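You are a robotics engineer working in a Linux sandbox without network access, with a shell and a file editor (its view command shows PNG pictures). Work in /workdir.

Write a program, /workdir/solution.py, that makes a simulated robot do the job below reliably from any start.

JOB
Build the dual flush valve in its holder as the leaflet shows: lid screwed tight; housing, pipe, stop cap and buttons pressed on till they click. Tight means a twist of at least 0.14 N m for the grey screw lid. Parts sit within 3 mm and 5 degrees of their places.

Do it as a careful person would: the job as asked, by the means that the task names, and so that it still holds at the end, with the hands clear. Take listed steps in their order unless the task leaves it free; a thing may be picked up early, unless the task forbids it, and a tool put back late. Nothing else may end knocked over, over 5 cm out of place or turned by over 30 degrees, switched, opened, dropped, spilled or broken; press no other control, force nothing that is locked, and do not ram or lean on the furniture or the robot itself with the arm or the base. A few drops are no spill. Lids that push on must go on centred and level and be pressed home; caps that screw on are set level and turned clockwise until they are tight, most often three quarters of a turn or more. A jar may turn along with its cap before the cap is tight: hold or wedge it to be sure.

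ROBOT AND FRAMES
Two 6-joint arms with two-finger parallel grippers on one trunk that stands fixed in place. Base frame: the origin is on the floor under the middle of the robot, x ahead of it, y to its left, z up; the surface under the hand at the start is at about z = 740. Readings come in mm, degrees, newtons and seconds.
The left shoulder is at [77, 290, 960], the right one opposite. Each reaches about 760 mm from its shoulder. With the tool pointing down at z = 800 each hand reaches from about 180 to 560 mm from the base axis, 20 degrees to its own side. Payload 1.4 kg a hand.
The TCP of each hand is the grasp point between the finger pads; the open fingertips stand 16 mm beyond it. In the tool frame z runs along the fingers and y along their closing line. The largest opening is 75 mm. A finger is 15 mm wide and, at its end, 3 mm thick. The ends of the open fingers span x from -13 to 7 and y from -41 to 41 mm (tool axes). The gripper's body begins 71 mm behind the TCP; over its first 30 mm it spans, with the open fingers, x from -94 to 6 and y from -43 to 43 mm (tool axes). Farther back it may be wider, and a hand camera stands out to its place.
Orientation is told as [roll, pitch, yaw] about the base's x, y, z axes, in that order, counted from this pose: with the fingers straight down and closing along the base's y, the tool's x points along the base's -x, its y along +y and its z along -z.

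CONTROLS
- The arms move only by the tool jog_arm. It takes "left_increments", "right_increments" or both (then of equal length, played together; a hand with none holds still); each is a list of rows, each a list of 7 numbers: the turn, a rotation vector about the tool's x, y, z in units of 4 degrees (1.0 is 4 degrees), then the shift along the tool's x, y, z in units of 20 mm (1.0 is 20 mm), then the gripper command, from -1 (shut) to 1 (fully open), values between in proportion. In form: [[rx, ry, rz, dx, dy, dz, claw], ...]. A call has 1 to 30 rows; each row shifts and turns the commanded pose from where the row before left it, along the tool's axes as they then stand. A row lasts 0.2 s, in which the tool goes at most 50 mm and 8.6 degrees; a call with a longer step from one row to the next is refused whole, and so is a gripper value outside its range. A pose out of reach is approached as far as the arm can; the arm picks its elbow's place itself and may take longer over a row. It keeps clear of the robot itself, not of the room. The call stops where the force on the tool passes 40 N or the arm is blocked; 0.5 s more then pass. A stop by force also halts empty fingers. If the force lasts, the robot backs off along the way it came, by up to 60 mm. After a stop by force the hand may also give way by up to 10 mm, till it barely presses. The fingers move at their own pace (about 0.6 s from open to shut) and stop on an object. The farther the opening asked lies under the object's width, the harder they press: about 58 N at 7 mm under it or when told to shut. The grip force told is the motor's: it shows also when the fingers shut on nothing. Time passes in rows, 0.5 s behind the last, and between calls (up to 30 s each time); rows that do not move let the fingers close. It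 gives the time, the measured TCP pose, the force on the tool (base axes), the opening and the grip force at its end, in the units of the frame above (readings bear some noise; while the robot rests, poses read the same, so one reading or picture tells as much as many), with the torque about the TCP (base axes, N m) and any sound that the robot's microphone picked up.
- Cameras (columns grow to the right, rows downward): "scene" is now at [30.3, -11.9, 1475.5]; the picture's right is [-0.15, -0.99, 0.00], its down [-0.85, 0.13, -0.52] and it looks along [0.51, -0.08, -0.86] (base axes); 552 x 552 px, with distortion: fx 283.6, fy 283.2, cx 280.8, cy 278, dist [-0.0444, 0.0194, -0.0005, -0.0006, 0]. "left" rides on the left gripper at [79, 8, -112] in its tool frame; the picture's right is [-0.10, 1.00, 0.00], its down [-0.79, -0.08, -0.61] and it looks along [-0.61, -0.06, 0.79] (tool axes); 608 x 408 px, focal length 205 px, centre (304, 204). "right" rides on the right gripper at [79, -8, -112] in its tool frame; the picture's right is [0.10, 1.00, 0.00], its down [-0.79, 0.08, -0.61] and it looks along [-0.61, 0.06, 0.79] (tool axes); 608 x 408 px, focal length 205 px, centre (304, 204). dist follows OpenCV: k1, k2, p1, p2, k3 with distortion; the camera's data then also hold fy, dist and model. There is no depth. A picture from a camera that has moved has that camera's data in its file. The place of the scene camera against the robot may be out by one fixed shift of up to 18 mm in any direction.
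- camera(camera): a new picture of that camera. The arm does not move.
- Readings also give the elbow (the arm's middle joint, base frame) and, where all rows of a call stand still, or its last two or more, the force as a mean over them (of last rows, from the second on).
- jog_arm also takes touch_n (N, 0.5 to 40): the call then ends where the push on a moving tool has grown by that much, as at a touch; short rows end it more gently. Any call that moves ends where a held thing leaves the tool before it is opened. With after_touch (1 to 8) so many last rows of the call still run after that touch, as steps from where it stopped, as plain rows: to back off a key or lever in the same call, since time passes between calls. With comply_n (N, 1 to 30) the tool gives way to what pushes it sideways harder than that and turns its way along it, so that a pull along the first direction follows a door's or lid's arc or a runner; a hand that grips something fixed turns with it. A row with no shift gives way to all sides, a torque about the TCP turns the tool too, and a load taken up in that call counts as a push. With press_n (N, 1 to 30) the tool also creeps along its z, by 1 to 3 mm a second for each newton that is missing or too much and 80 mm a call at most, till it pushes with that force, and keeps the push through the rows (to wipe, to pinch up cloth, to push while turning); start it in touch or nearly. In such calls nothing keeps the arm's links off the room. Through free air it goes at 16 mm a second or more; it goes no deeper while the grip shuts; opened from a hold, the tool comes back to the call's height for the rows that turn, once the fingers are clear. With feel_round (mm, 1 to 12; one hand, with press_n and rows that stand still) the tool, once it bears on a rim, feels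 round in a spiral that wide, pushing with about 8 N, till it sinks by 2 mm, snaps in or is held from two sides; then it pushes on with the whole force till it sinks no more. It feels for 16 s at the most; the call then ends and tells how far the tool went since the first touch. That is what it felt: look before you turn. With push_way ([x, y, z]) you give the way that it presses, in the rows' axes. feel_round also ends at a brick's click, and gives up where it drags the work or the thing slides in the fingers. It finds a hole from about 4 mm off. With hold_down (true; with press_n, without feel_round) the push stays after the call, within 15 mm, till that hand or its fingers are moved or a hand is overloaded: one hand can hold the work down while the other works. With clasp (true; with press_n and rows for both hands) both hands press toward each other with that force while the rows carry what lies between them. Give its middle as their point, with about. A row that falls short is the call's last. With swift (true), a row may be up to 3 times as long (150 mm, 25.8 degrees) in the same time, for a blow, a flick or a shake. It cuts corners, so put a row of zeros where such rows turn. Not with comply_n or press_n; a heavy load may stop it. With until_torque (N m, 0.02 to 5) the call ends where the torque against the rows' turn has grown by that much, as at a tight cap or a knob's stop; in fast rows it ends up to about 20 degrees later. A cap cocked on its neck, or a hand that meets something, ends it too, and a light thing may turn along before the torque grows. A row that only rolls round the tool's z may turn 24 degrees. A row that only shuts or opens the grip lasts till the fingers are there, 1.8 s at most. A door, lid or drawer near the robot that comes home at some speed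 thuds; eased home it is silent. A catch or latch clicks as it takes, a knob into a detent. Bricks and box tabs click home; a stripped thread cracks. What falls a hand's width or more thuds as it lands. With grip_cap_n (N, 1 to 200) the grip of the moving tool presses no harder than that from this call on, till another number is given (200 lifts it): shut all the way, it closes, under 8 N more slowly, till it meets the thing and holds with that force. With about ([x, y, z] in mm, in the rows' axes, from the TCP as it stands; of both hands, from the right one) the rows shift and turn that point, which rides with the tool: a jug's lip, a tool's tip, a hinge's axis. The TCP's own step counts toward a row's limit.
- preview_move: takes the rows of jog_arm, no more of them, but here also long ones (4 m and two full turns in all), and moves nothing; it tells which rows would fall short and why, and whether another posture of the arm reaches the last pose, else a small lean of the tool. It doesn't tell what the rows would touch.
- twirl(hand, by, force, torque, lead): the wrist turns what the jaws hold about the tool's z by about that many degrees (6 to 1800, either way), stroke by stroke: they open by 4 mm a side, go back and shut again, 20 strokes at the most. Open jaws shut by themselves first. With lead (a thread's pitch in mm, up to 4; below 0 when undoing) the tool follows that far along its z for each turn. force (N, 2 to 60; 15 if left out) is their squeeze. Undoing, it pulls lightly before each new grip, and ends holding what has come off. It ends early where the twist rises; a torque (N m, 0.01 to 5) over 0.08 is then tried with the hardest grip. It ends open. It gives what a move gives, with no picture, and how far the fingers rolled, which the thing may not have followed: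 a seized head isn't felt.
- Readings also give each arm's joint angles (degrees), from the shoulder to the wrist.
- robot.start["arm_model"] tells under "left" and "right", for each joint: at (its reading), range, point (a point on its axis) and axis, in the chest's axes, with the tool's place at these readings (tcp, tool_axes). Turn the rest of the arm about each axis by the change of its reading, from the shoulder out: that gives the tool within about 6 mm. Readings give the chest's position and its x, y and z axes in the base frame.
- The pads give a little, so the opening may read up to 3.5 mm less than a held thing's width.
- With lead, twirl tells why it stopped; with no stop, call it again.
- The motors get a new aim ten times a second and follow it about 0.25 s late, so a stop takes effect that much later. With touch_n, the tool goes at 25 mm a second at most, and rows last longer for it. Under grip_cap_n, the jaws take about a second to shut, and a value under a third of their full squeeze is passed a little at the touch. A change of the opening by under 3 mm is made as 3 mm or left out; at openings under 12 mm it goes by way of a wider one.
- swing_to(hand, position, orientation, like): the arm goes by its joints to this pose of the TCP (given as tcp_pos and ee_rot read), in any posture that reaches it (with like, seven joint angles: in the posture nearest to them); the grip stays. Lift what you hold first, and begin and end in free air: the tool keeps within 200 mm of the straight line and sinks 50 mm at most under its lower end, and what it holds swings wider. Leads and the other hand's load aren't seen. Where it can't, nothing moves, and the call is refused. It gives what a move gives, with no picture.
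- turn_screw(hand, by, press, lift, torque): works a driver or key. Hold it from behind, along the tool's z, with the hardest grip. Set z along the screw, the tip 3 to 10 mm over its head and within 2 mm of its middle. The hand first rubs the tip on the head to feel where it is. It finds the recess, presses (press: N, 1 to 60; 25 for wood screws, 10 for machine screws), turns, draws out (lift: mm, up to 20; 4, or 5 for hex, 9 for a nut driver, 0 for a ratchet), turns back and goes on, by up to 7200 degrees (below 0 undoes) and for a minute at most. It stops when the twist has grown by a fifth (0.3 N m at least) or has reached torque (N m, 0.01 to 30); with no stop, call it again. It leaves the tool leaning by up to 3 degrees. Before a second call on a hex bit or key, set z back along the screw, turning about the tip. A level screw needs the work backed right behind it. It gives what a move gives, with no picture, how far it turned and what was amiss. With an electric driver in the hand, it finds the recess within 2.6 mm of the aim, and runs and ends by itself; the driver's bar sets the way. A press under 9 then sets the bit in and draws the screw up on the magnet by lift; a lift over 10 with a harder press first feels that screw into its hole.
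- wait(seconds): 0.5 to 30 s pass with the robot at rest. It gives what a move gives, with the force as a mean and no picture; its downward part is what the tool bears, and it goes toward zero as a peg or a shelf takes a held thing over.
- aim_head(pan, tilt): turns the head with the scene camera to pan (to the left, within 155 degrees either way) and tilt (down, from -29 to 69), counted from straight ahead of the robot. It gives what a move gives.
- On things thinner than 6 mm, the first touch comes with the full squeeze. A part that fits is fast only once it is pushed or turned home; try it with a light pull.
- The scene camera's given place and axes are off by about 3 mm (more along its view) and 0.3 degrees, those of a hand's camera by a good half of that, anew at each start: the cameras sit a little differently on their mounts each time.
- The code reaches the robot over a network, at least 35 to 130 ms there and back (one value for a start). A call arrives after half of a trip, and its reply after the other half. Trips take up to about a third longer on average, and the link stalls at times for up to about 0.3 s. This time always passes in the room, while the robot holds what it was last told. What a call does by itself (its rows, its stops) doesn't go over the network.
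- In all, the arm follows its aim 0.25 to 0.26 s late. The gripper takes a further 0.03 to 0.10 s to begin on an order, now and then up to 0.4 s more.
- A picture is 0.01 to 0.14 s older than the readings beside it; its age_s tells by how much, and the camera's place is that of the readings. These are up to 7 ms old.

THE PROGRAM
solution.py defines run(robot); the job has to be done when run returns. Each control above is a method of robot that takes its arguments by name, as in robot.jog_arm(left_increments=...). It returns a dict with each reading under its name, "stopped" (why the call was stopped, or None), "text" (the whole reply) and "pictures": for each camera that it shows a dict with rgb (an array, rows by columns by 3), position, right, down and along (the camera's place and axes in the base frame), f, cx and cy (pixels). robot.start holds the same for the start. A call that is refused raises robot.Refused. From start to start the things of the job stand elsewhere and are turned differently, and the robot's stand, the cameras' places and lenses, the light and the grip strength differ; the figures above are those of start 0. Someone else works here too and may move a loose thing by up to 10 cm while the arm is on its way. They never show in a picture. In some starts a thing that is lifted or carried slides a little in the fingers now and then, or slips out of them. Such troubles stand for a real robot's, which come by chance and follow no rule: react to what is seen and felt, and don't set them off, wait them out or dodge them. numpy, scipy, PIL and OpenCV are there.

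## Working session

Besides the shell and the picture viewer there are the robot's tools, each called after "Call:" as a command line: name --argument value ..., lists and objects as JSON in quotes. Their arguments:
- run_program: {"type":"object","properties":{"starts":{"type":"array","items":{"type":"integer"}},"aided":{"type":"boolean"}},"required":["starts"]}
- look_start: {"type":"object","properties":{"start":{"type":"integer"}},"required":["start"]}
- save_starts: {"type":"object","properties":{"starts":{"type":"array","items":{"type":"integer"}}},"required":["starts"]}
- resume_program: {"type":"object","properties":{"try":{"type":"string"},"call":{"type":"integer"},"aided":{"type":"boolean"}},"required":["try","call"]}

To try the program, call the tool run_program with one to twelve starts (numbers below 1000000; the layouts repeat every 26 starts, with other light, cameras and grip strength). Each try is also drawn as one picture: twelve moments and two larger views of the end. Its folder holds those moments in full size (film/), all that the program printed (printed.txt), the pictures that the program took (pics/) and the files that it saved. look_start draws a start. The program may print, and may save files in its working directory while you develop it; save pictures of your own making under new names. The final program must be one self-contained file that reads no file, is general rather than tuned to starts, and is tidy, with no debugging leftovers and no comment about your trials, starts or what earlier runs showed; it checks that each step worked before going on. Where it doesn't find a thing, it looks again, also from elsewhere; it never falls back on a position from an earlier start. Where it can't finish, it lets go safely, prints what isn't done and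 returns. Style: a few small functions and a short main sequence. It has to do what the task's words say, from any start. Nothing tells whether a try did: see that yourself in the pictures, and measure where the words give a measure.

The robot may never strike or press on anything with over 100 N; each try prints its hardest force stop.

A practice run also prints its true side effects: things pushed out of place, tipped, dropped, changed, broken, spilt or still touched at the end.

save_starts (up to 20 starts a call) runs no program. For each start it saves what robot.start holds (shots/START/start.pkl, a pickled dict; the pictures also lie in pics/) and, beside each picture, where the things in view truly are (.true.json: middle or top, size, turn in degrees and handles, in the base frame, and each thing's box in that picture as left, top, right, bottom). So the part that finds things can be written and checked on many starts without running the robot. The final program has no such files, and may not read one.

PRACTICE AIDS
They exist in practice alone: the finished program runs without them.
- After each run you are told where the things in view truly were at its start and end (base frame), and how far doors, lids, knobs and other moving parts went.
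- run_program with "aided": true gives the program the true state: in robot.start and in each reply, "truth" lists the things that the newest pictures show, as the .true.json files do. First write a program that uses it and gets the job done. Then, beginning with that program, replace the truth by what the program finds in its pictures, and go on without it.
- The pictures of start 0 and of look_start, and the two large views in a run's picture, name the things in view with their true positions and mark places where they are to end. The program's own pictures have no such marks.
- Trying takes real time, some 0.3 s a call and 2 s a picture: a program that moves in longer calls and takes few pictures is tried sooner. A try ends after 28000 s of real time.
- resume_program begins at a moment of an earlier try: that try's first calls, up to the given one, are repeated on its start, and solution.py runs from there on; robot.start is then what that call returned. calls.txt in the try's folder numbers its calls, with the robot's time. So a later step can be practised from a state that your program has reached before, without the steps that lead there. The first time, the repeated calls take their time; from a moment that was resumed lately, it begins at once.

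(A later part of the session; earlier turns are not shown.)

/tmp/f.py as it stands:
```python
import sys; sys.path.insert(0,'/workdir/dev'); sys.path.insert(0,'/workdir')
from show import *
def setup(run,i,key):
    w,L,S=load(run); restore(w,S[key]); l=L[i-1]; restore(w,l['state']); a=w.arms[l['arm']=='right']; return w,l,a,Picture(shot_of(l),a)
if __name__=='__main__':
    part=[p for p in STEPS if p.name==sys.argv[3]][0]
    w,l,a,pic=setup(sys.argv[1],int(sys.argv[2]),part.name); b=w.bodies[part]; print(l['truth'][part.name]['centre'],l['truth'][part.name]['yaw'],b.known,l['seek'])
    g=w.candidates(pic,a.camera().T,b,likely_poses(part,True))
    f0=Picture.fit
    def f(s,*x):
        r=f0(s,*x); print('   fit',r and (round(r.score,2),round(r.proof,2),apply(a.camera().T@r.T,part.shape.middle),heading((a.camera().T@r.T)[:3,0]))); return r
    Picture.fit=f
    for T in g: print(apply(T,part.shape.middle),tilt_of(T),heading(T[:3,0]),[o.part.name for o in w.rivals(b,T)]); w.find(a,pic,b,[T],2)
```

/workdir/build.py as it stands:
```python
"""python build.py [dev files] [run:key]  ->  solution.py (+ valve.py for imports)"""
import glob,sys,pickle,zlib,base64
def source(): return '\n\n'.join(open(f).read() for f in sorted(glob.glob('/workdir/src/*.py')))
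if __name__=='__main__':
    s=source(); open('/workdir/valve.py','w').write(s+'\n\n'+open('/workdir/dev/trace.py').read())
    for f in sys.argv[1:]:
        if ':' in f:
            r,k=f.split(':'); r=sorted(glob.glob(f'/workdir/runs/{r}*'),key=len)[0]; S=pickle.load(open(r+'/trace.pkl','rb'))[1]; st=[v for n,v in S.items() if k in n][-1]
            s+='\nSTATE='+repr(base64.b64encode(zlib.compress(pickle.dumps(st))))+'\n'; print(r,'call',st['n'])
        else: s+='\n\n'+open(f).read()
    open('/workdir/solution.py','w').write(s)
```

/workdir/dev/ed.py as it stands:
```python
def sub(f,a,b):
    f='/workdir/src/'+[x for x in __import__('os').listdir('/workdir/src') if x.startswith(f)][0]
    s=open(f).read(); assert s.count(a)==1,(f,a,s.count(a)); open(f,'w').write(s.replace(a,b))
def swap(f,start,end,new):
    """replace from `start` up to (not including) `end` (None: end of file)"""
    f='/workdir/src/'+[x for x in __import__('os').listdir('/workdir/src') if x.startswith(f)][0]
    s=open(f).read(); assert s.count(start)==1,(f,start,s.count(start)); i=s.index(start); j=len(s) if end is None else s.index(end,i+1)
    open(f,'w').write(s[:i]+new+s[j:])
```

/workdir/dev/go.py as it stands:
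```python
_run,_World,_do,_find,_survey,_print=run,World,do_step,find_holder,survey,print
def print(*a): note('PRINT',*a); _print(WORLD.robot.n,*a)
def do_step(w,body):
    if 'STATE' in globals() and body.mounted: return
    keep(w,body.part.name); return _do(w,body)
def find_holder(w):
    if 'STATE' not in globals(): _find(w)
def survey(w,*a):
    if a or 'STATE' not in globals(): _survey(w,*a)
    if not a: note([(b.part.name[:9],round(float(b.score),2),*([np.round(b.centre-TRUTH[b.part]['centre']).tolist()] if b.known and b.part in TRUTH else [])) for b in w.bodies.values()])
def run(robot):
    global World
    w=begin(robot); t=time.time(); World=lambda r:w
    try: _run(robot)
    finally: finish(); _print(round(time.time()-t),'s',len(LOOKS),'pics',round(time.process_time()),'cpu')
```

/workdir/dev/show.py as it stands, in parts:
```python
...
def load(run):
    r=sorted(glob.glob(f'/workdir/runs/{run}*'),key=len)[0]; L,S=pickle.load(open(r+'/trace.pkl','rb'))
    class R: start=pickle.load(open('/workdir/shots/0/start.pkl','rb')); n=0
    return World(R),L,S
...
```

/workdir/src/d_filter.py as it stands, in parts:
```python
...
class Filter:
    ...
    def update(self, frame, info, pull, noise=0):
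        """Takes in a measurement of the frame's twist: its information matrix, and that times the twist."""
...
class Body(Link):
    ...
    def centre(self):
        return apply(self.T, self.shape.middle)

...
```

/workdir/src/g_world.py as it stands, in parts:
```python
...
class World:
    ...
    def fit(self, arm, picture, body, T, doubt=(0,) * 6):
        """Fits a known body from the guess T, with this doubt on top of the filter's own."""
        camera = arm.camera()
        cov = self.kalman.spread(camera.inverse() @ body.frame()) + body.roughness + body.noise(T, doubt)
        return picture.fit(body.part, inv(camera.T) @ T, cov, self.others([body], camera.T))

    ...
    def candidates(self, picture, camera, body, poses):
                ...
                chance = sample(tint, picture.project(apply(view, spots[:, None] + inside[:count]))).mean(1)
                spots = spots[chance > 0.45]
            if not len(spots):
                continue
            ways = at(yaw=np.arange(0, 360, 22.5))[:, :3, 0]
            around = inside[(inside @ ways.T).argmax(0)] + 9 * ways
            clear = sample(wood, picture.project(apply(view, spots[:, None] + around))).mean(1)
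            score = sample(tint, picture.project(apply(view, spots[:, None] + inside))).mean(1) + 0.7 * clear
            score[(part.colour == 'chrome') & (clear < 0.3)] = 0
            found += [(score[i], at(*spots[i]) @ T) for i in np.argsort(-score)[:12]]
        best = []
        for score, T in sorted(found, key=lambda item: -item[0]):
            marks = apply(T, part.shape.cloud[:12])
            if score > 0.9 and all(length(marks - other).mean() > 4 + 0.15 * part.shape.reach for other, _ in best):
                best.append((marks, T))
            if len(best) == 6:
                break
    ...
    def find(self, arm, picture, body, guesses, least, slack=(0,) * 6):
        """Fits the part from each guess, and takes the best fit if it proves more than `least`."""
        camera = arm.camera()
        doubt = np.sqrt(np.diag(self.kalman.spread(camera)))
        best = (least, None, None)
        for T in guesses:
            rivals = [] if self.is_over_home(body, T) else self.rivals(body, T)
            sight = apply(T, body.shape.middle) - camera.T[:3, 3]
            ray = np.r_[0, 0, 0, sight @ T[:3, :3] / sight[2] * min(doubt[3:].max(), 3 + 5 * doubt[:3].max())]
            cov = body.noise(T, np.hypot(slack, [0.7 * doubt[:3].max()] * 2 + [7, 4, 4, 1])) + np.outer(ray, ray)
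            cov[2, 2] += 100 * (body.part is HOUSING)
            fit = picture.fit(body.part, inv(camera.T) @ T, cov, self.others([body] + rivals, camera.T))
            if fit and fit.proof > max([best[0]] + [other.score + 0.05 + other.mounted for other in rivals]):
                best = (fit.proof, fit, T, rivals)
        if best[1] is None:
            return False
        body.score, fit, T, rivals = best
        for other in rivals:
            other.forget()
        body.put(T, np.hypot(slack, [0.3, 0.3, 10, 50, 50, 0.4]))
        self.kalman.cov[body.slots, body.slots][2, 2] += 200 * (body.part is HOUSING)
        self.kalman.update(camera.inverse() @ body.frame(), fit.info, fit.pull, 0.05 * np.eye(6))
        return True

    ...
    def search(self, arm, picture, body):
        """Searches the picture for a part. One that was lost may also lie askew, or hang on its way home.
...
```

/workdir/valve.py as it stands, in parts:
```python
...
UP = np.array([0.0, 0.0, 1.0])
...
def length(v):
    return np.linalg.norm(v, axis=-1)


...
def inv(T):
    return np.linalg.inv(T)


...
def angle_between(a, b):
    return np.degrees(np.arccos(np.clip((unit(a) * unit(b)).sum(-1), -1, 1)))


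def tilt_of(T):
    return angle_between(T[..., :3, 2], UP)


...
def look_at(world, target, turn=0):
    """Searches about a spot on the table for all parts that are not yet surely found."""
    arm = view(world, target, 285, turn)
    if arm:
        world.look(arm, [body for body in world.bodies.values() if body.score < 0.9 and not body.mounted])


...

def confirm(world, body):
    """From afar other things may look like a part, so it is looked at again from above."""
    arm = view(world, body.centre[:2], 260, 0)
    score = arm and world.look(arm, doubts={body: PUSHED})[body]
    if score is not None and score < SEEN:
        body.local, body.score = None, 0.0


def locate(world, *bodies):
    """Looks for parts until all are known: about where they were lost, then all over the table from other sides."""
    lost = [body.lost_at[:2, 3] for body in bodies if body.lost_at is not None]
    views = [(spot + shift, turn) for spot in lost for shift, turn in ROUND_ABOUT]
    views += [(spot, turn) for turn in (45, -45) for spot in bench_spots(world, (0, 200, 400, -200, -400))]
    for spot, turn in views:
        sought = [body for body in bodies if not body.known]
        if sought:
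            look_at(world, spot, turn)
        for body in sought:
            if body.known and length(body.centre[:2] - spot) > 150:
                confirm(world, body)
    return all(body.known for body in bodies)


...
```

```bash
cd /workdir && python build.py dev/trace.py dev/go.py "036_start16:large button"; cat dev/until.py; grep -n "^63[2-4]" runs/036_start16/calls.txt | cut -c1-150
```

```text
/workdir/runs/036_start16 call 633
_do2=do_step
def do_step(w,body):
    if body.part.name==UNTIL: raise Trouble('enough')
    return _do2(w,body)
632:632 1239.3 s jog_arm
633:633 1239.4 s camera
634:634 1248.9 s jog_arm
```

Call:
resume_program --try "036_start16" --call 633 --aided true

```text
start 16: the program ran to its end; ended at 1410 s after 77 calls; force stops 0; side effects: none; picture: runs/037_start16/film.png
truly, at the start (base frame, mm): valve seat middle [610.0, 36.0, 798.0], turned 115.0 degrees; red seal washer middle [594.0, -190.0, 758.0], turned -115.0 degrees; grey lift tube middle [386.0, -276.0, 788.0], turned 93.0 degrees; blue float middle [400.0, -100.0, 755.0], turned 1.0 degrees; steel ring weight middle [338.0, -415.0, 744.0], turned -169.0 degrees; green float middle [638.0, -424.0, 754.0], turned -26.0 degrees; white valve housing middle [446.0, 129.0, 768.0], turned -31.0 degrees; black overflow pipe middle [545.0, -292.0, 808.0], turned -115.0 degrees; yellow stop cap middle [405.0, -412.0, 747.0], turned -29.0 degrees; grey screw lid middle [313.0, -81.0, 751.0], turned 4.0 degrees; large flush button middle [705.0, 242.0, 748.0], turned 119.0 degrees; small flush button middle [420.0, 15.0, 748.0], turned -140.0 degrees
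truly, at the end (base frame, mm): valve seat middle [497.0, -103.0, 806.0], turned -90.0 degrees; grey lift tube middle [497.0, -100.0, 830.0], turned 64.0 degrees; blue float middle [497.0, -100.0, 825.0], turned -179.0 degrees; green float middle [497.0, -53.0, 820.0], turned 79.0 degrees; white valve housing middle [497.0, -100.0, 828.0], turned -91.0 degrees; black overflow pipe middle [496.0, -147.0, 831.0], turned -40.0 degrees; yellow stop cap middle [497.0, -52.0, 862.0], turned 60.0 degrees; grey screw lid middle [497.0, -100.0, 886.0], turned -90.0 degrees; large flush button middle [497.0, -90.0, 898.0], turned -89.0 degrees; small flush button middle [497.0, -116.0, 898.0], turned -89.0 degrees
710 The valve is built.
200 s 19 pics 17 cpu
```

```bash
cd /workdir && cut -c1-200 runs/037_start16/trace.txt | head -30
```

```text
633 p0 [('holder', 0.9), ('valve sea', 0.76), ('seal wash', 0.96), ('lift tube', 0.86), ('blue floa', 0.92), ('ring weig', 1.0), ('housing', 0.86), ('green flo', 0.96), ('stop cap', 0.93), ('overflow 
633 p0 == state large button
633 p0 plan large button left tilt 48 [10.5  0.  15.3] [365.3  15. ]
636 p1    look large button 0.87 base None gap 42 err [-6.  12.   3.3] true [705.0, 242.0, 748.0] 0 119.00
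640 p2    look large button 0.90 base None gap 42 err [-6.1 12.   3.3] true [705.0, 242.0, 748.0] 0 119.00
642 p3    look large button 0.76 base None gap 42 err [-6.1 12.   3.3] true [705.0, 242.0, 748.0] 0 119.00
643 p3   shut 0 -> 26.20
645 p4    look large button 0.80 base None gap 26 err [-6.2 11.7  5.1] true [703.0, 242.0, 771.0] 1 119.00
647 p5    look large button 0.80 base 0.66 gap 26 err [-3.6  6.9  4.1] true [359.0, 10.0, 780.0] 1 1.00
653 p5 plan large button right tilt 7 [ 2.5 -0.  13. ] False
657 p6    look large button 0.71 base 1.00 gap 64 err [-2.9  9.8  3.9] true [359.0, 6.0, 748.0] 0 0.00
660 p7    look large button 0.67 base None gap 64 err [-3.2 10.1  3.9] true [359.0, 6.0, 748.0] 0 0.00
666 p8    look large button 0.67 base None gap 64 err [-3.4 10.2  3.9] true [359.0, 6.0, 748.0] 0 0.00
667 p8   shut 0 -> 47.20
669 p9    look large button 0.65 base None gap 47 err [-4.4  9.4  2.8] true [357.0, 6.0, 780.0] 1 0.00
671 p10    look large button 0.69 base 0.73 gap 47 off [ 0.  -2.6 22.2] err [-2.4  9.4  0.8] true [497.0, -91.0, 922.0] 1 -89.00
673 p10   settle [-0.3  0.2 16.9] x2
674 p11    look large button 0.65 base 0.67 gap 47 off [-0.1  0.3 16.8] err [-2.8 10.   0.4] true [497.0, -89.0, 917.0] 0 -89.00
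676 p11   settle [0.  0.2 9.6] x2
677 p12    look large button 0.67 base 0.72 gap 47 off [-0.2  0.2  9.4] err [-2.   9.9  0.1] true [496.0, -89.0, 910.0] 0 -89.00
683 p12   settle [ 0.2  0.2 10.8] x6
684 p13    look large button 0.65 base 0.72 gap 47 off [ 0.3  0.3 10.7] err [-2.6  9.9  0.5] true [497.0, -89.0, 911.0] 0 -89.00
685 p13   dip [-1.1  0.7  5.5]
686 p13   slide [-0.5  0.4  4.9]
687 p14    look large button 0.73 base 0.73 gap 47 off [-0.5  0.2  5.4] err [-2.3  9.6  0.3] true [496.0, -89.0, 906.0] 1 -90.00
693 p14   settle [ 0.7  0.2 10.6] x6
694 p15    look large button 0.60 base 0.69 gap 47 off [ 0.7  0.4 10. ] err [-2.1  9.8  0.8] true [497.0, -89.0, 910.0] 1 -90.00
696 p15   settle [ 0.4  0.3 11.4] x2
697 p16    look large button 0.62 base 0.66 gap 47 off [ 0.4  0.4 11.4] err [-2.5  9.8  0.3] true [497.0, -89.0, 912.0] 1 -89.00
698 p16   dip [-0.3  0.6  4.9]
```

```bash
cd /workdir && python - <<'E'
import pickle
f='/workdir/runs/036_start16/trace.pkl'; L,S=pickle.load(open(f,'rb'))
s=dict(S['large button']); t=L[152]['state']; s.update({k:v for k,v in t.items() if v is not None}); S['moved']=s; print(s['n'])
pickle.dump((L,S),open(f,'wb'))
E
python build.py dev/trace.py dev/go.py "036_start16:moved"
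```

```text
657
/workdir/runs/036_start16 call 657
```

Call:
resume_program --try "036_start16" --call 657 --aided true

```text
start 16: the program ran to its end; ended at 1503 s after 85 calls; force stops 0; side effects: none; picture: runs/038_start16/film.png
truly, at the start (base frame, mm): valve seat middle [610.0, 36.0, 798.0], turned 115.0 degrees; red seal washer middle [594.0, -190.0, 758.0], turned -115.0 degrees; grey lift tube middle [386.0, -276.0, 788.0], turned 93.0 degrees; blue float middle [400.0, -100.0, 755.0], turned 1.0 degrees; steel ring weight middle [338.0, -415.0, 744.0], turned -169.0 degrees; green float middle [638.0, -424.0, 754.0], turned -26.0 degrees; white valve housing middle [446.0, 129.0, 768.0], turned -31.0 degrees; black overflow pipe middle [545.0, -292.0, 808.0], turned -115.0 degrees; yellow stop cap middle [405.0, -412.0, 747.0], turned -29.0 degrees; grey screw lid middle [313.0, -81.0, 751.0], turned 4.0 degrees; large flush button middle [705.0, 242.0, 748.0], turned 119.0 degrees; small flush button middle [420.0, 15.0, 748.0], turned -140.0 degrees
truly, at the end (base frame, mm): valve seat middle [497.0, -103.0, 806.0], turned -91.0 degrees; grey lift tube middle [497.0, -100.0, 830.0], turned 64.0 degrees; green float middle [498.0, -52.0, 820.0], turned 79.0 degrees; white valve housing middle [497.0, -100.0, 828.0], turned -91.0 degrees; black overflow pipe middle [497.0, -147.0, 831.0], turned -41.0 degrees; yellow stop cap middle [498.0, -52.0, 862.0], turned 60.0 degrees; grey screw lid middle [497.0, -100.0, 886.0], turned -90.0 degrees; large flush button middle [497.0, -90.0, 898.0], turned -90.0 degrees; small flush button middle [497.0, -115.0, 898.0], turned -90.0 degrees
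659 Trying again: the large button is not where it was.
666 Trying again: no arm can bring the large button to its place.
678 Trying again: no arm can bring the large button to its place.
688 Trying again: no arm can bring the large button to its place.
742 The valve is built.
193 s 26 pics 38 cpu
```

```bash
cd /workdir && cut -c1-200 runs/038_start16/trace.txt | head -24; python build.py; python dev/show.py 038_start16 1-12
```

```text
657 p0 [('holder', 0.9), ('valve sea', 0.76), ('seal wash', 0.96), ('lift tube', 0.86), ('blue floa', 0.92), ('ring weig', 1.0), ('housing', 0.86), ('green flo', 0.96), ('stop cap', 0.93), ('overflow 
657 p0 == state large button
657 p0 plan large button right tilt 7 [ 2.5 -0.  13. ] False
659 p1    look large button 0.02 base None gap 64 err [52.  83.   3.9] true [303.0, -69.0, 748.0] 0 0.00
659 p1 PRINT Trying again: the large button is not where it was.
666 p3    look large button 0.91 base None gap 74 JUMP 13.55 err [432.6  35.9  -5. ] true [303.0, -69.0, 748.0] 0 0.00
666 p3   TROUBLE in plan no arm can bring the large button to its place
666 p3 PRINT Trying again: no arm can bring the large button to its place.
678 p7    look large button 0.89 base None gap 60 JUMP 71.52 err [454.1  74.1 -13. ] true [303.0, -69.0, 748.0] 0 0.00
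678 p7   TROUBLE in plan no arm can bring the large button to its place
678 p7 PRINT Trying again: no arm can bring the large button to its place.
688 p10   TROUBLE in plan no arm can bring the large button to its place
688 p10 PRINT Trying again: no arm can bring the large button to its place.
703 p15 plan large button right tilt 7 [ 2.5 -0.  13. ] False
705 p16    look large button 0.79 base None gap 64 err [-4.1  9.4  3.9] true [303.0, -69.0, 748.0] 0 0.00
708 p17    look large button 0.73 base None gap 64 err [-4.1  9.4  3.9] true [303.0, -69.0, 748.0] 0 0.00
710 p18    look large button 0.73 base None gap 64 err [-4.1  9.6  3.9] true [303.0, -69.0, 748.0] 0 0.00
711 p18   shut 0 -> 47.50
713 p19    look large button 0.60 base None gap 48 err [-4.2  8.   3.5] true [303.0, -70.0, 784.0] 1 -1.00
715 p20    look large button 0.71 base 0.67 gap 48 off [ 0.2 -3.1 30.3] err [-3.2  9.8  2. ] true [498.0, -92.0, 929.0] 0 -90.00
717 p20   settle [ 0.5 -0.8 15.8] x2
718 p21    look large button 0.71 base 0.67 gap 48 off [ 0.3 -0.6 15.8] err [-3.2 10.2  1.6] true [498.0, -90.0, 915.0] 1 -90.00
720 p21   settle [ 0.5  0.2 10.1] x2
721 p22    look large button 0.73 base 0.73 gap 48 off [ 1.   0.6 10.4] err [-3.5 10.2  2.2] true [499.0, -89.0, 909.0] 1 -90.00
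```

View /workdir/v/a.png

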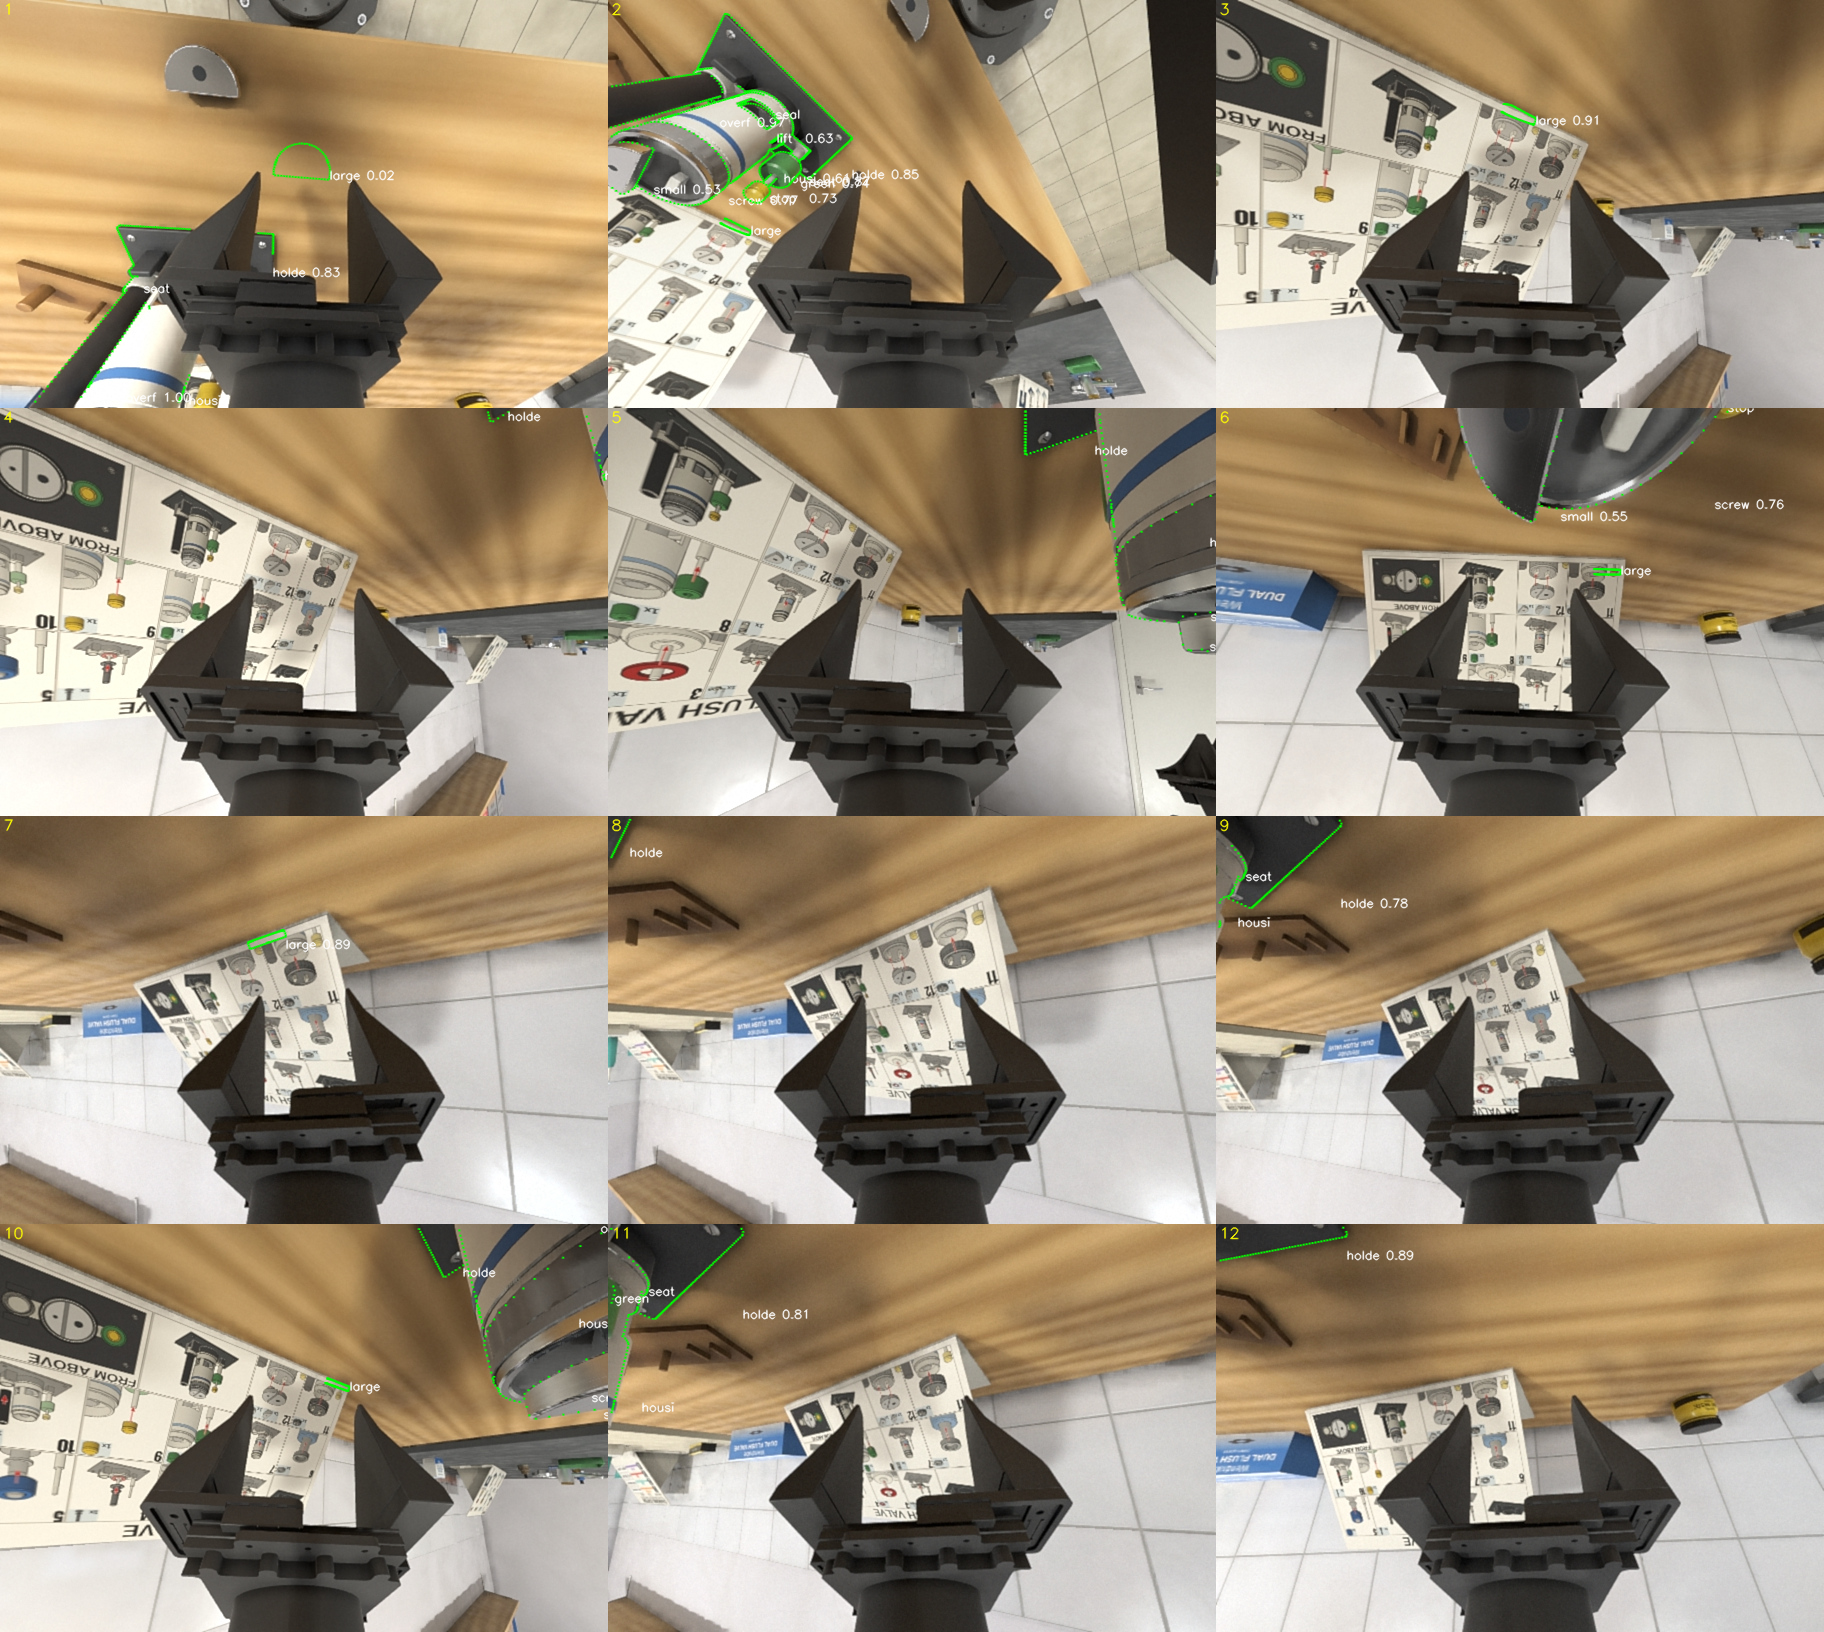

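```bash
cd /workdir && PYTHONPATH=dev python - <<'E'
from ed import *
swap('h',"def confirm(world, body):","def locate(world, *bodies):","")
sub('h',"""        sought = [body for body in bodies if not body.known]
        if sought:
            look_at(world, spot, turn)
        for body in sought:
            if body.known and length(body.centre[:2] - spot) > 150:
                confirm(world, body)
""","""        if not all(body.known for body in bodies):
            look_at(world, spot, turn)
""")
sub('g',"(clear < 0.3)] = 0","(clear < 0.5)] = 0")
sub('g',"""            if fit and fit.proof > max([best[0]] + [other.score + 0.05 + other.mounted for other in rivals]):
                best = (fit.proof, fit, T, rivals)
""","""            if not fit or body.part.colour == 'chrome' and angle_between(inv(fit.T)[:3, 3], UP) > 66:
                continue  # edge on, chrome looks like any straight edge
            if fit.proof > max([best[0]] + [other.score + 0.05 + other.mounted for other in rivals]):
                best = (fit.proof, fit, T, rivals)
""")
E
python build.py; awk 'length>120' src/*.py; python - <<'E'
import sys; sys.path.insert(0,'/workdir/dev'); sys.path.insert(0,'/workdir'); sys.path.insert(0,'/tmp')
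from f import *
for run,i,name in [('038_start16',i,'large button') for i in range(1,16)]:
  for att in (1,):
    w,l,a,pic=setup(run,i,name); b=[b for b in w.bodies.values() if b.part.name==name][0]
    if b.lost_at is None: b.lost_at=b.T
    b.local=None; b.score=0; b.attempt=att
    w.search(a,pic,b); print(run,i,att,b.known and (b.centre,round(tilt_of(b.T)),round(b.score,2)))
E
```

```text
038_start16 1 1 (array([298.9, -60.5, 751.9]), 0, np.float64(0.9))
038_start16 2 1 False
038_start16 3 1 False
038_start16 4 1 False
038_start16 5 1 False
038_start16 6 1 False
038_start16 7 1 False
038_start16 8 1 False
038_start16 9 1 False
038_start16 10 1 False
038_start16 11 1 False
038_start16 12 1 False
038_start16 13 1 False
038_start16 14 1 False
038_start16 15 1 (array([299. , -60.5, 751.9]), 0, np.float64(0.85))
```

```bash
cd /workdir && (python dev/replay.py 036 > /tmp/r036.txt & python dev/replay.py 034 > /tmp/r034.txt; wait); cat /tmp/r036.txt /tmp/r034.txt | cut -c1-200
```

```text
Still running in the background as job /tmp/bash_jobs.1000/f8c5eb1d03e6 (pid 12780).
```

```bash
cd /workdir && cat /tmp/r036.txt /tmp/r034.txt | cut -c1-200; python build.py dev/trace.py dev/go.py; rm -rf /tmp/src_039; cp -r src /tmp/src_039
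```

```text
036_start10 18 hold:88 seat:80 wash:94 tube:84 blue:100 weig:93 hous:75 gree:95 cap:87 pipe:92 lid:82(YAW -178) smal:90 larg:78(YAW 179) 91
036_start11 10 hold:88 seat:72 wash:100 tube:76 blue:91 weig:96 hous:86 gree:80 cap:82 pipe:106 lid:76 smal:91 larg:88(YAW 179) 42
036_start12 12 hold:92 seat:83 wash:92 tube:81 blue:95 weig:92 hous:NONE gree:90 cap:76 pipe:93 lid:75 smal:93 larg:75(YAW -180) 44
036_start13 10 hold:89 seat:82 wash:102 tube:83 blue:92 weig:85 hous:79 gree:89 cap:81 pipe:96 lid:72 smal:87 larg:88(YAW 180) 44
036_start14 12 hold:85 seat:75 wash:102 tube:87 blue:97 weig:82 hous:80 gree:96 cap:81 pipe:104 lid:78 smal:88 larg:86(YAW -179) 54
036_start15 10 hold:91 seat:81 wash:99 tube:81 blue:100 weig:98 hous:83 gree:93 cap:90 pipe:101 lid:70 smal:84 larg:72(YAW -179) 44
036_start16 10 hold:90 seat:77 wash:96 tube:86 blue:91 weig:100 hous:82 gree:96 cap:93 pipe:100 lid:81 smal:83 larg:92(YAW -180) 36
036_start17 11 hold:89 seat:81 wash:102 tube:88 blue:99 weig:93 hous:86 gree:80 cap:66 pipe:95 lid:80 smal:70 larg:89(YAW -179) 53
036_start18 10 hold:90 seat:86 wash:96 tube:85 blue:92 weig:95 hous:74 gree:94 cap:83 pipe:102 lid:86 smal:84 larg:81(YAW -179) 39
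036_start19 10 hold:91 seat:80 wash:96 tube:90 blue:99 weig:89 hous:80 gree:94 cap:72 pipe:100 lid:91 smal:89 larg:98(YAW -179) 43
036_start20 10 hold:91 seat:85 wash:99 tube:88 blue:90 weig:92 hous:82 gree:99 cap:84 pipe:90 lid:82 smal:89 larg:80(YAW -179) 42
036_start21 20 hold:88 seat:81 wash:94 tube:87 blue:97 weig:93 hous:81 gree:98 cap:90 pipe:95 lid:81(YAW 178) smal:79 larg:83(YAW 178) 96
034_start55 10 hold:87 seat:80 wash:101 tube:81 blue:95 weig:97 hous:81 gree:96 cap:100 pipe:94 lid:82 smal:82 larg:91(YAW 180) 51
034_start69 10 hold:86 seat:81 wash:99 tube:85 blue:101 weig:98 hous:75 gree:83 cap:67 pipe:99 lid:86 smal:82(OFF 303)(YAW 142) larg:NONE 49
034_start70 10 hold:90 seat:86 wash:96 tube:77 blue:91 weig:94 hous:75 gree:93 cap:83 pipe:99 lid:78(YAW -179) smal:89 larg:81(YAW -177) 43
034_start71 10 hold:89 seat:81 wash:96 tube:87 blue:102 weig:92 hous:79 gree:93 cap:72 pipe:100 lid:85 smal:86 larg:93(YAW -179) 42
034_start72 10 hold:90 seat:86 wash:100 tube:88 blue:95 weig:91 hous:82 gree:102 cap:89 pipe:106 lid:87 smal:82 larg:86(YAW -180) 41
034_start73 10 hold:85 seat:83 wash:92 tube:85 blue:96 weig:88 hous:77 gree:95 cap:87 pipe:102 lid:79(YAW 178) smal:88 larg:68(YAW 164) 44
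034_start74 10 hold:91 seat:86 wash:101 tube:90 blue:97 weig:87 hous:86 gree:96 cap:88 pipe:99 lid:82 smal:65 larg:75(YAW -180) 39
034_start75 22 hold:89 seat:82 wash:90 tube:89 blue:100 weig:88 hous:83 gree:93 cap:97 pipe:99 lid:78 smal:81 larg:92(YAW 179) 101
034_start76 10 hold:91 seat:81 wash:101 tube:84 blue:90 weig:86 hous:79 gree:92 cap:94 pipe:102 lid:78 smal:77 larg:88(YAW -180) 43
034_start77 18 hold:85 seat:84 wash:100 tube:89 blue:95 weig:92 hous:78 gree:101 cap:96 pipe:105 lid:81 smal:87 larg:95(YAW -179) 82
034_start82 16 hold:86 seat:77(OFF 66) wash:100 tube:86 blue:100 weig:97 hous:82 gree:93 cap:99 pipe:94 lid:81 smal:77 larg:98(YAW -180) 71
034_start94 10 hold:89 seat:78 wash:96 tube:89 blue:93 weig:101 hous:86 gree:91 cap:94 pipe:99 lid:85 smal:79 larg:90(YAW 180) 42
```

```bash
cd /workdir && head -1 runs/036_start12/trace.txt | cut -c1-900; grep -n "housing" runs/036_start12/trace.txt | head -8 | cut -c1-200
```

```text
24 p12 [('holder', 0.92), ('valve sea', 0.83, [5.0, 2.0, -1.0]), ('seal wash', 0.94, [6.0, 3.0, 0.0]), ('lift tube', 0.8, [5.0, 3.0, -1.0]), ('blue floa', 0.96, [5.0, 3.0, -0.0]), ('ring weig', 0.93, [5.0, 2.0, 0.0]), ('housing', 0.82, [5.0, 3.0, 1.0]), ('green flo', 0.91, [5.0, 3.0, -0.0]), ('stop cap', 0.76, [4.0, 1.0, -1.0]), ('overflow ', 0.96, [6.0, 2.0, -0.0]), ('screw lid', 0.75, [5.0, 2.0, -0.0]), ('small but', 0.93, [5.0, 1.0, 4.0]), ('large but', 0.87, [5.0, 2.0, 4.0])]
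1:24 p12 [('holder', 0.92), ('valve sea', 0.83, [5.0, 2.0, -1.0]), ('seal wash', 0.94, [6.0, 3.0, 0.0]), ('lift tube', 0.8, [5.0, 3.0, -1.0]), ('blue floa', 0.96, [5.0, 3.0, -0.0]), ('ring weig', 0.93
9:35 p16 FALL ['lift tube', 'housing', 'green float']
120:249 p75 == state housing
121:249 p75 plan housing right tilt 135 [ 0.  0. 78.] [ 375.9 -412.1]
122:251 p76    look housing 0.75 base None gap 72 err [4.9 1.8 0.2] true [580.0, 64.0, 768.0] 90 8.00
123:255 p77    look housing 0.66 base None gap 72 err [4.1 1.9 0.2] true [580.0, 64.0, 768.0] 90 8.00
124:265 p78    look housing 0.60 base None gap 72 err [3.9 2.  0.2] true [580.0, 64.0, 768.0] 90 8.00
126:269 p79    look housing 0.59 base None gap 56 err [3.3 3.  0. ] true [578.0, 62.0, 791.0] 91 36.00
```

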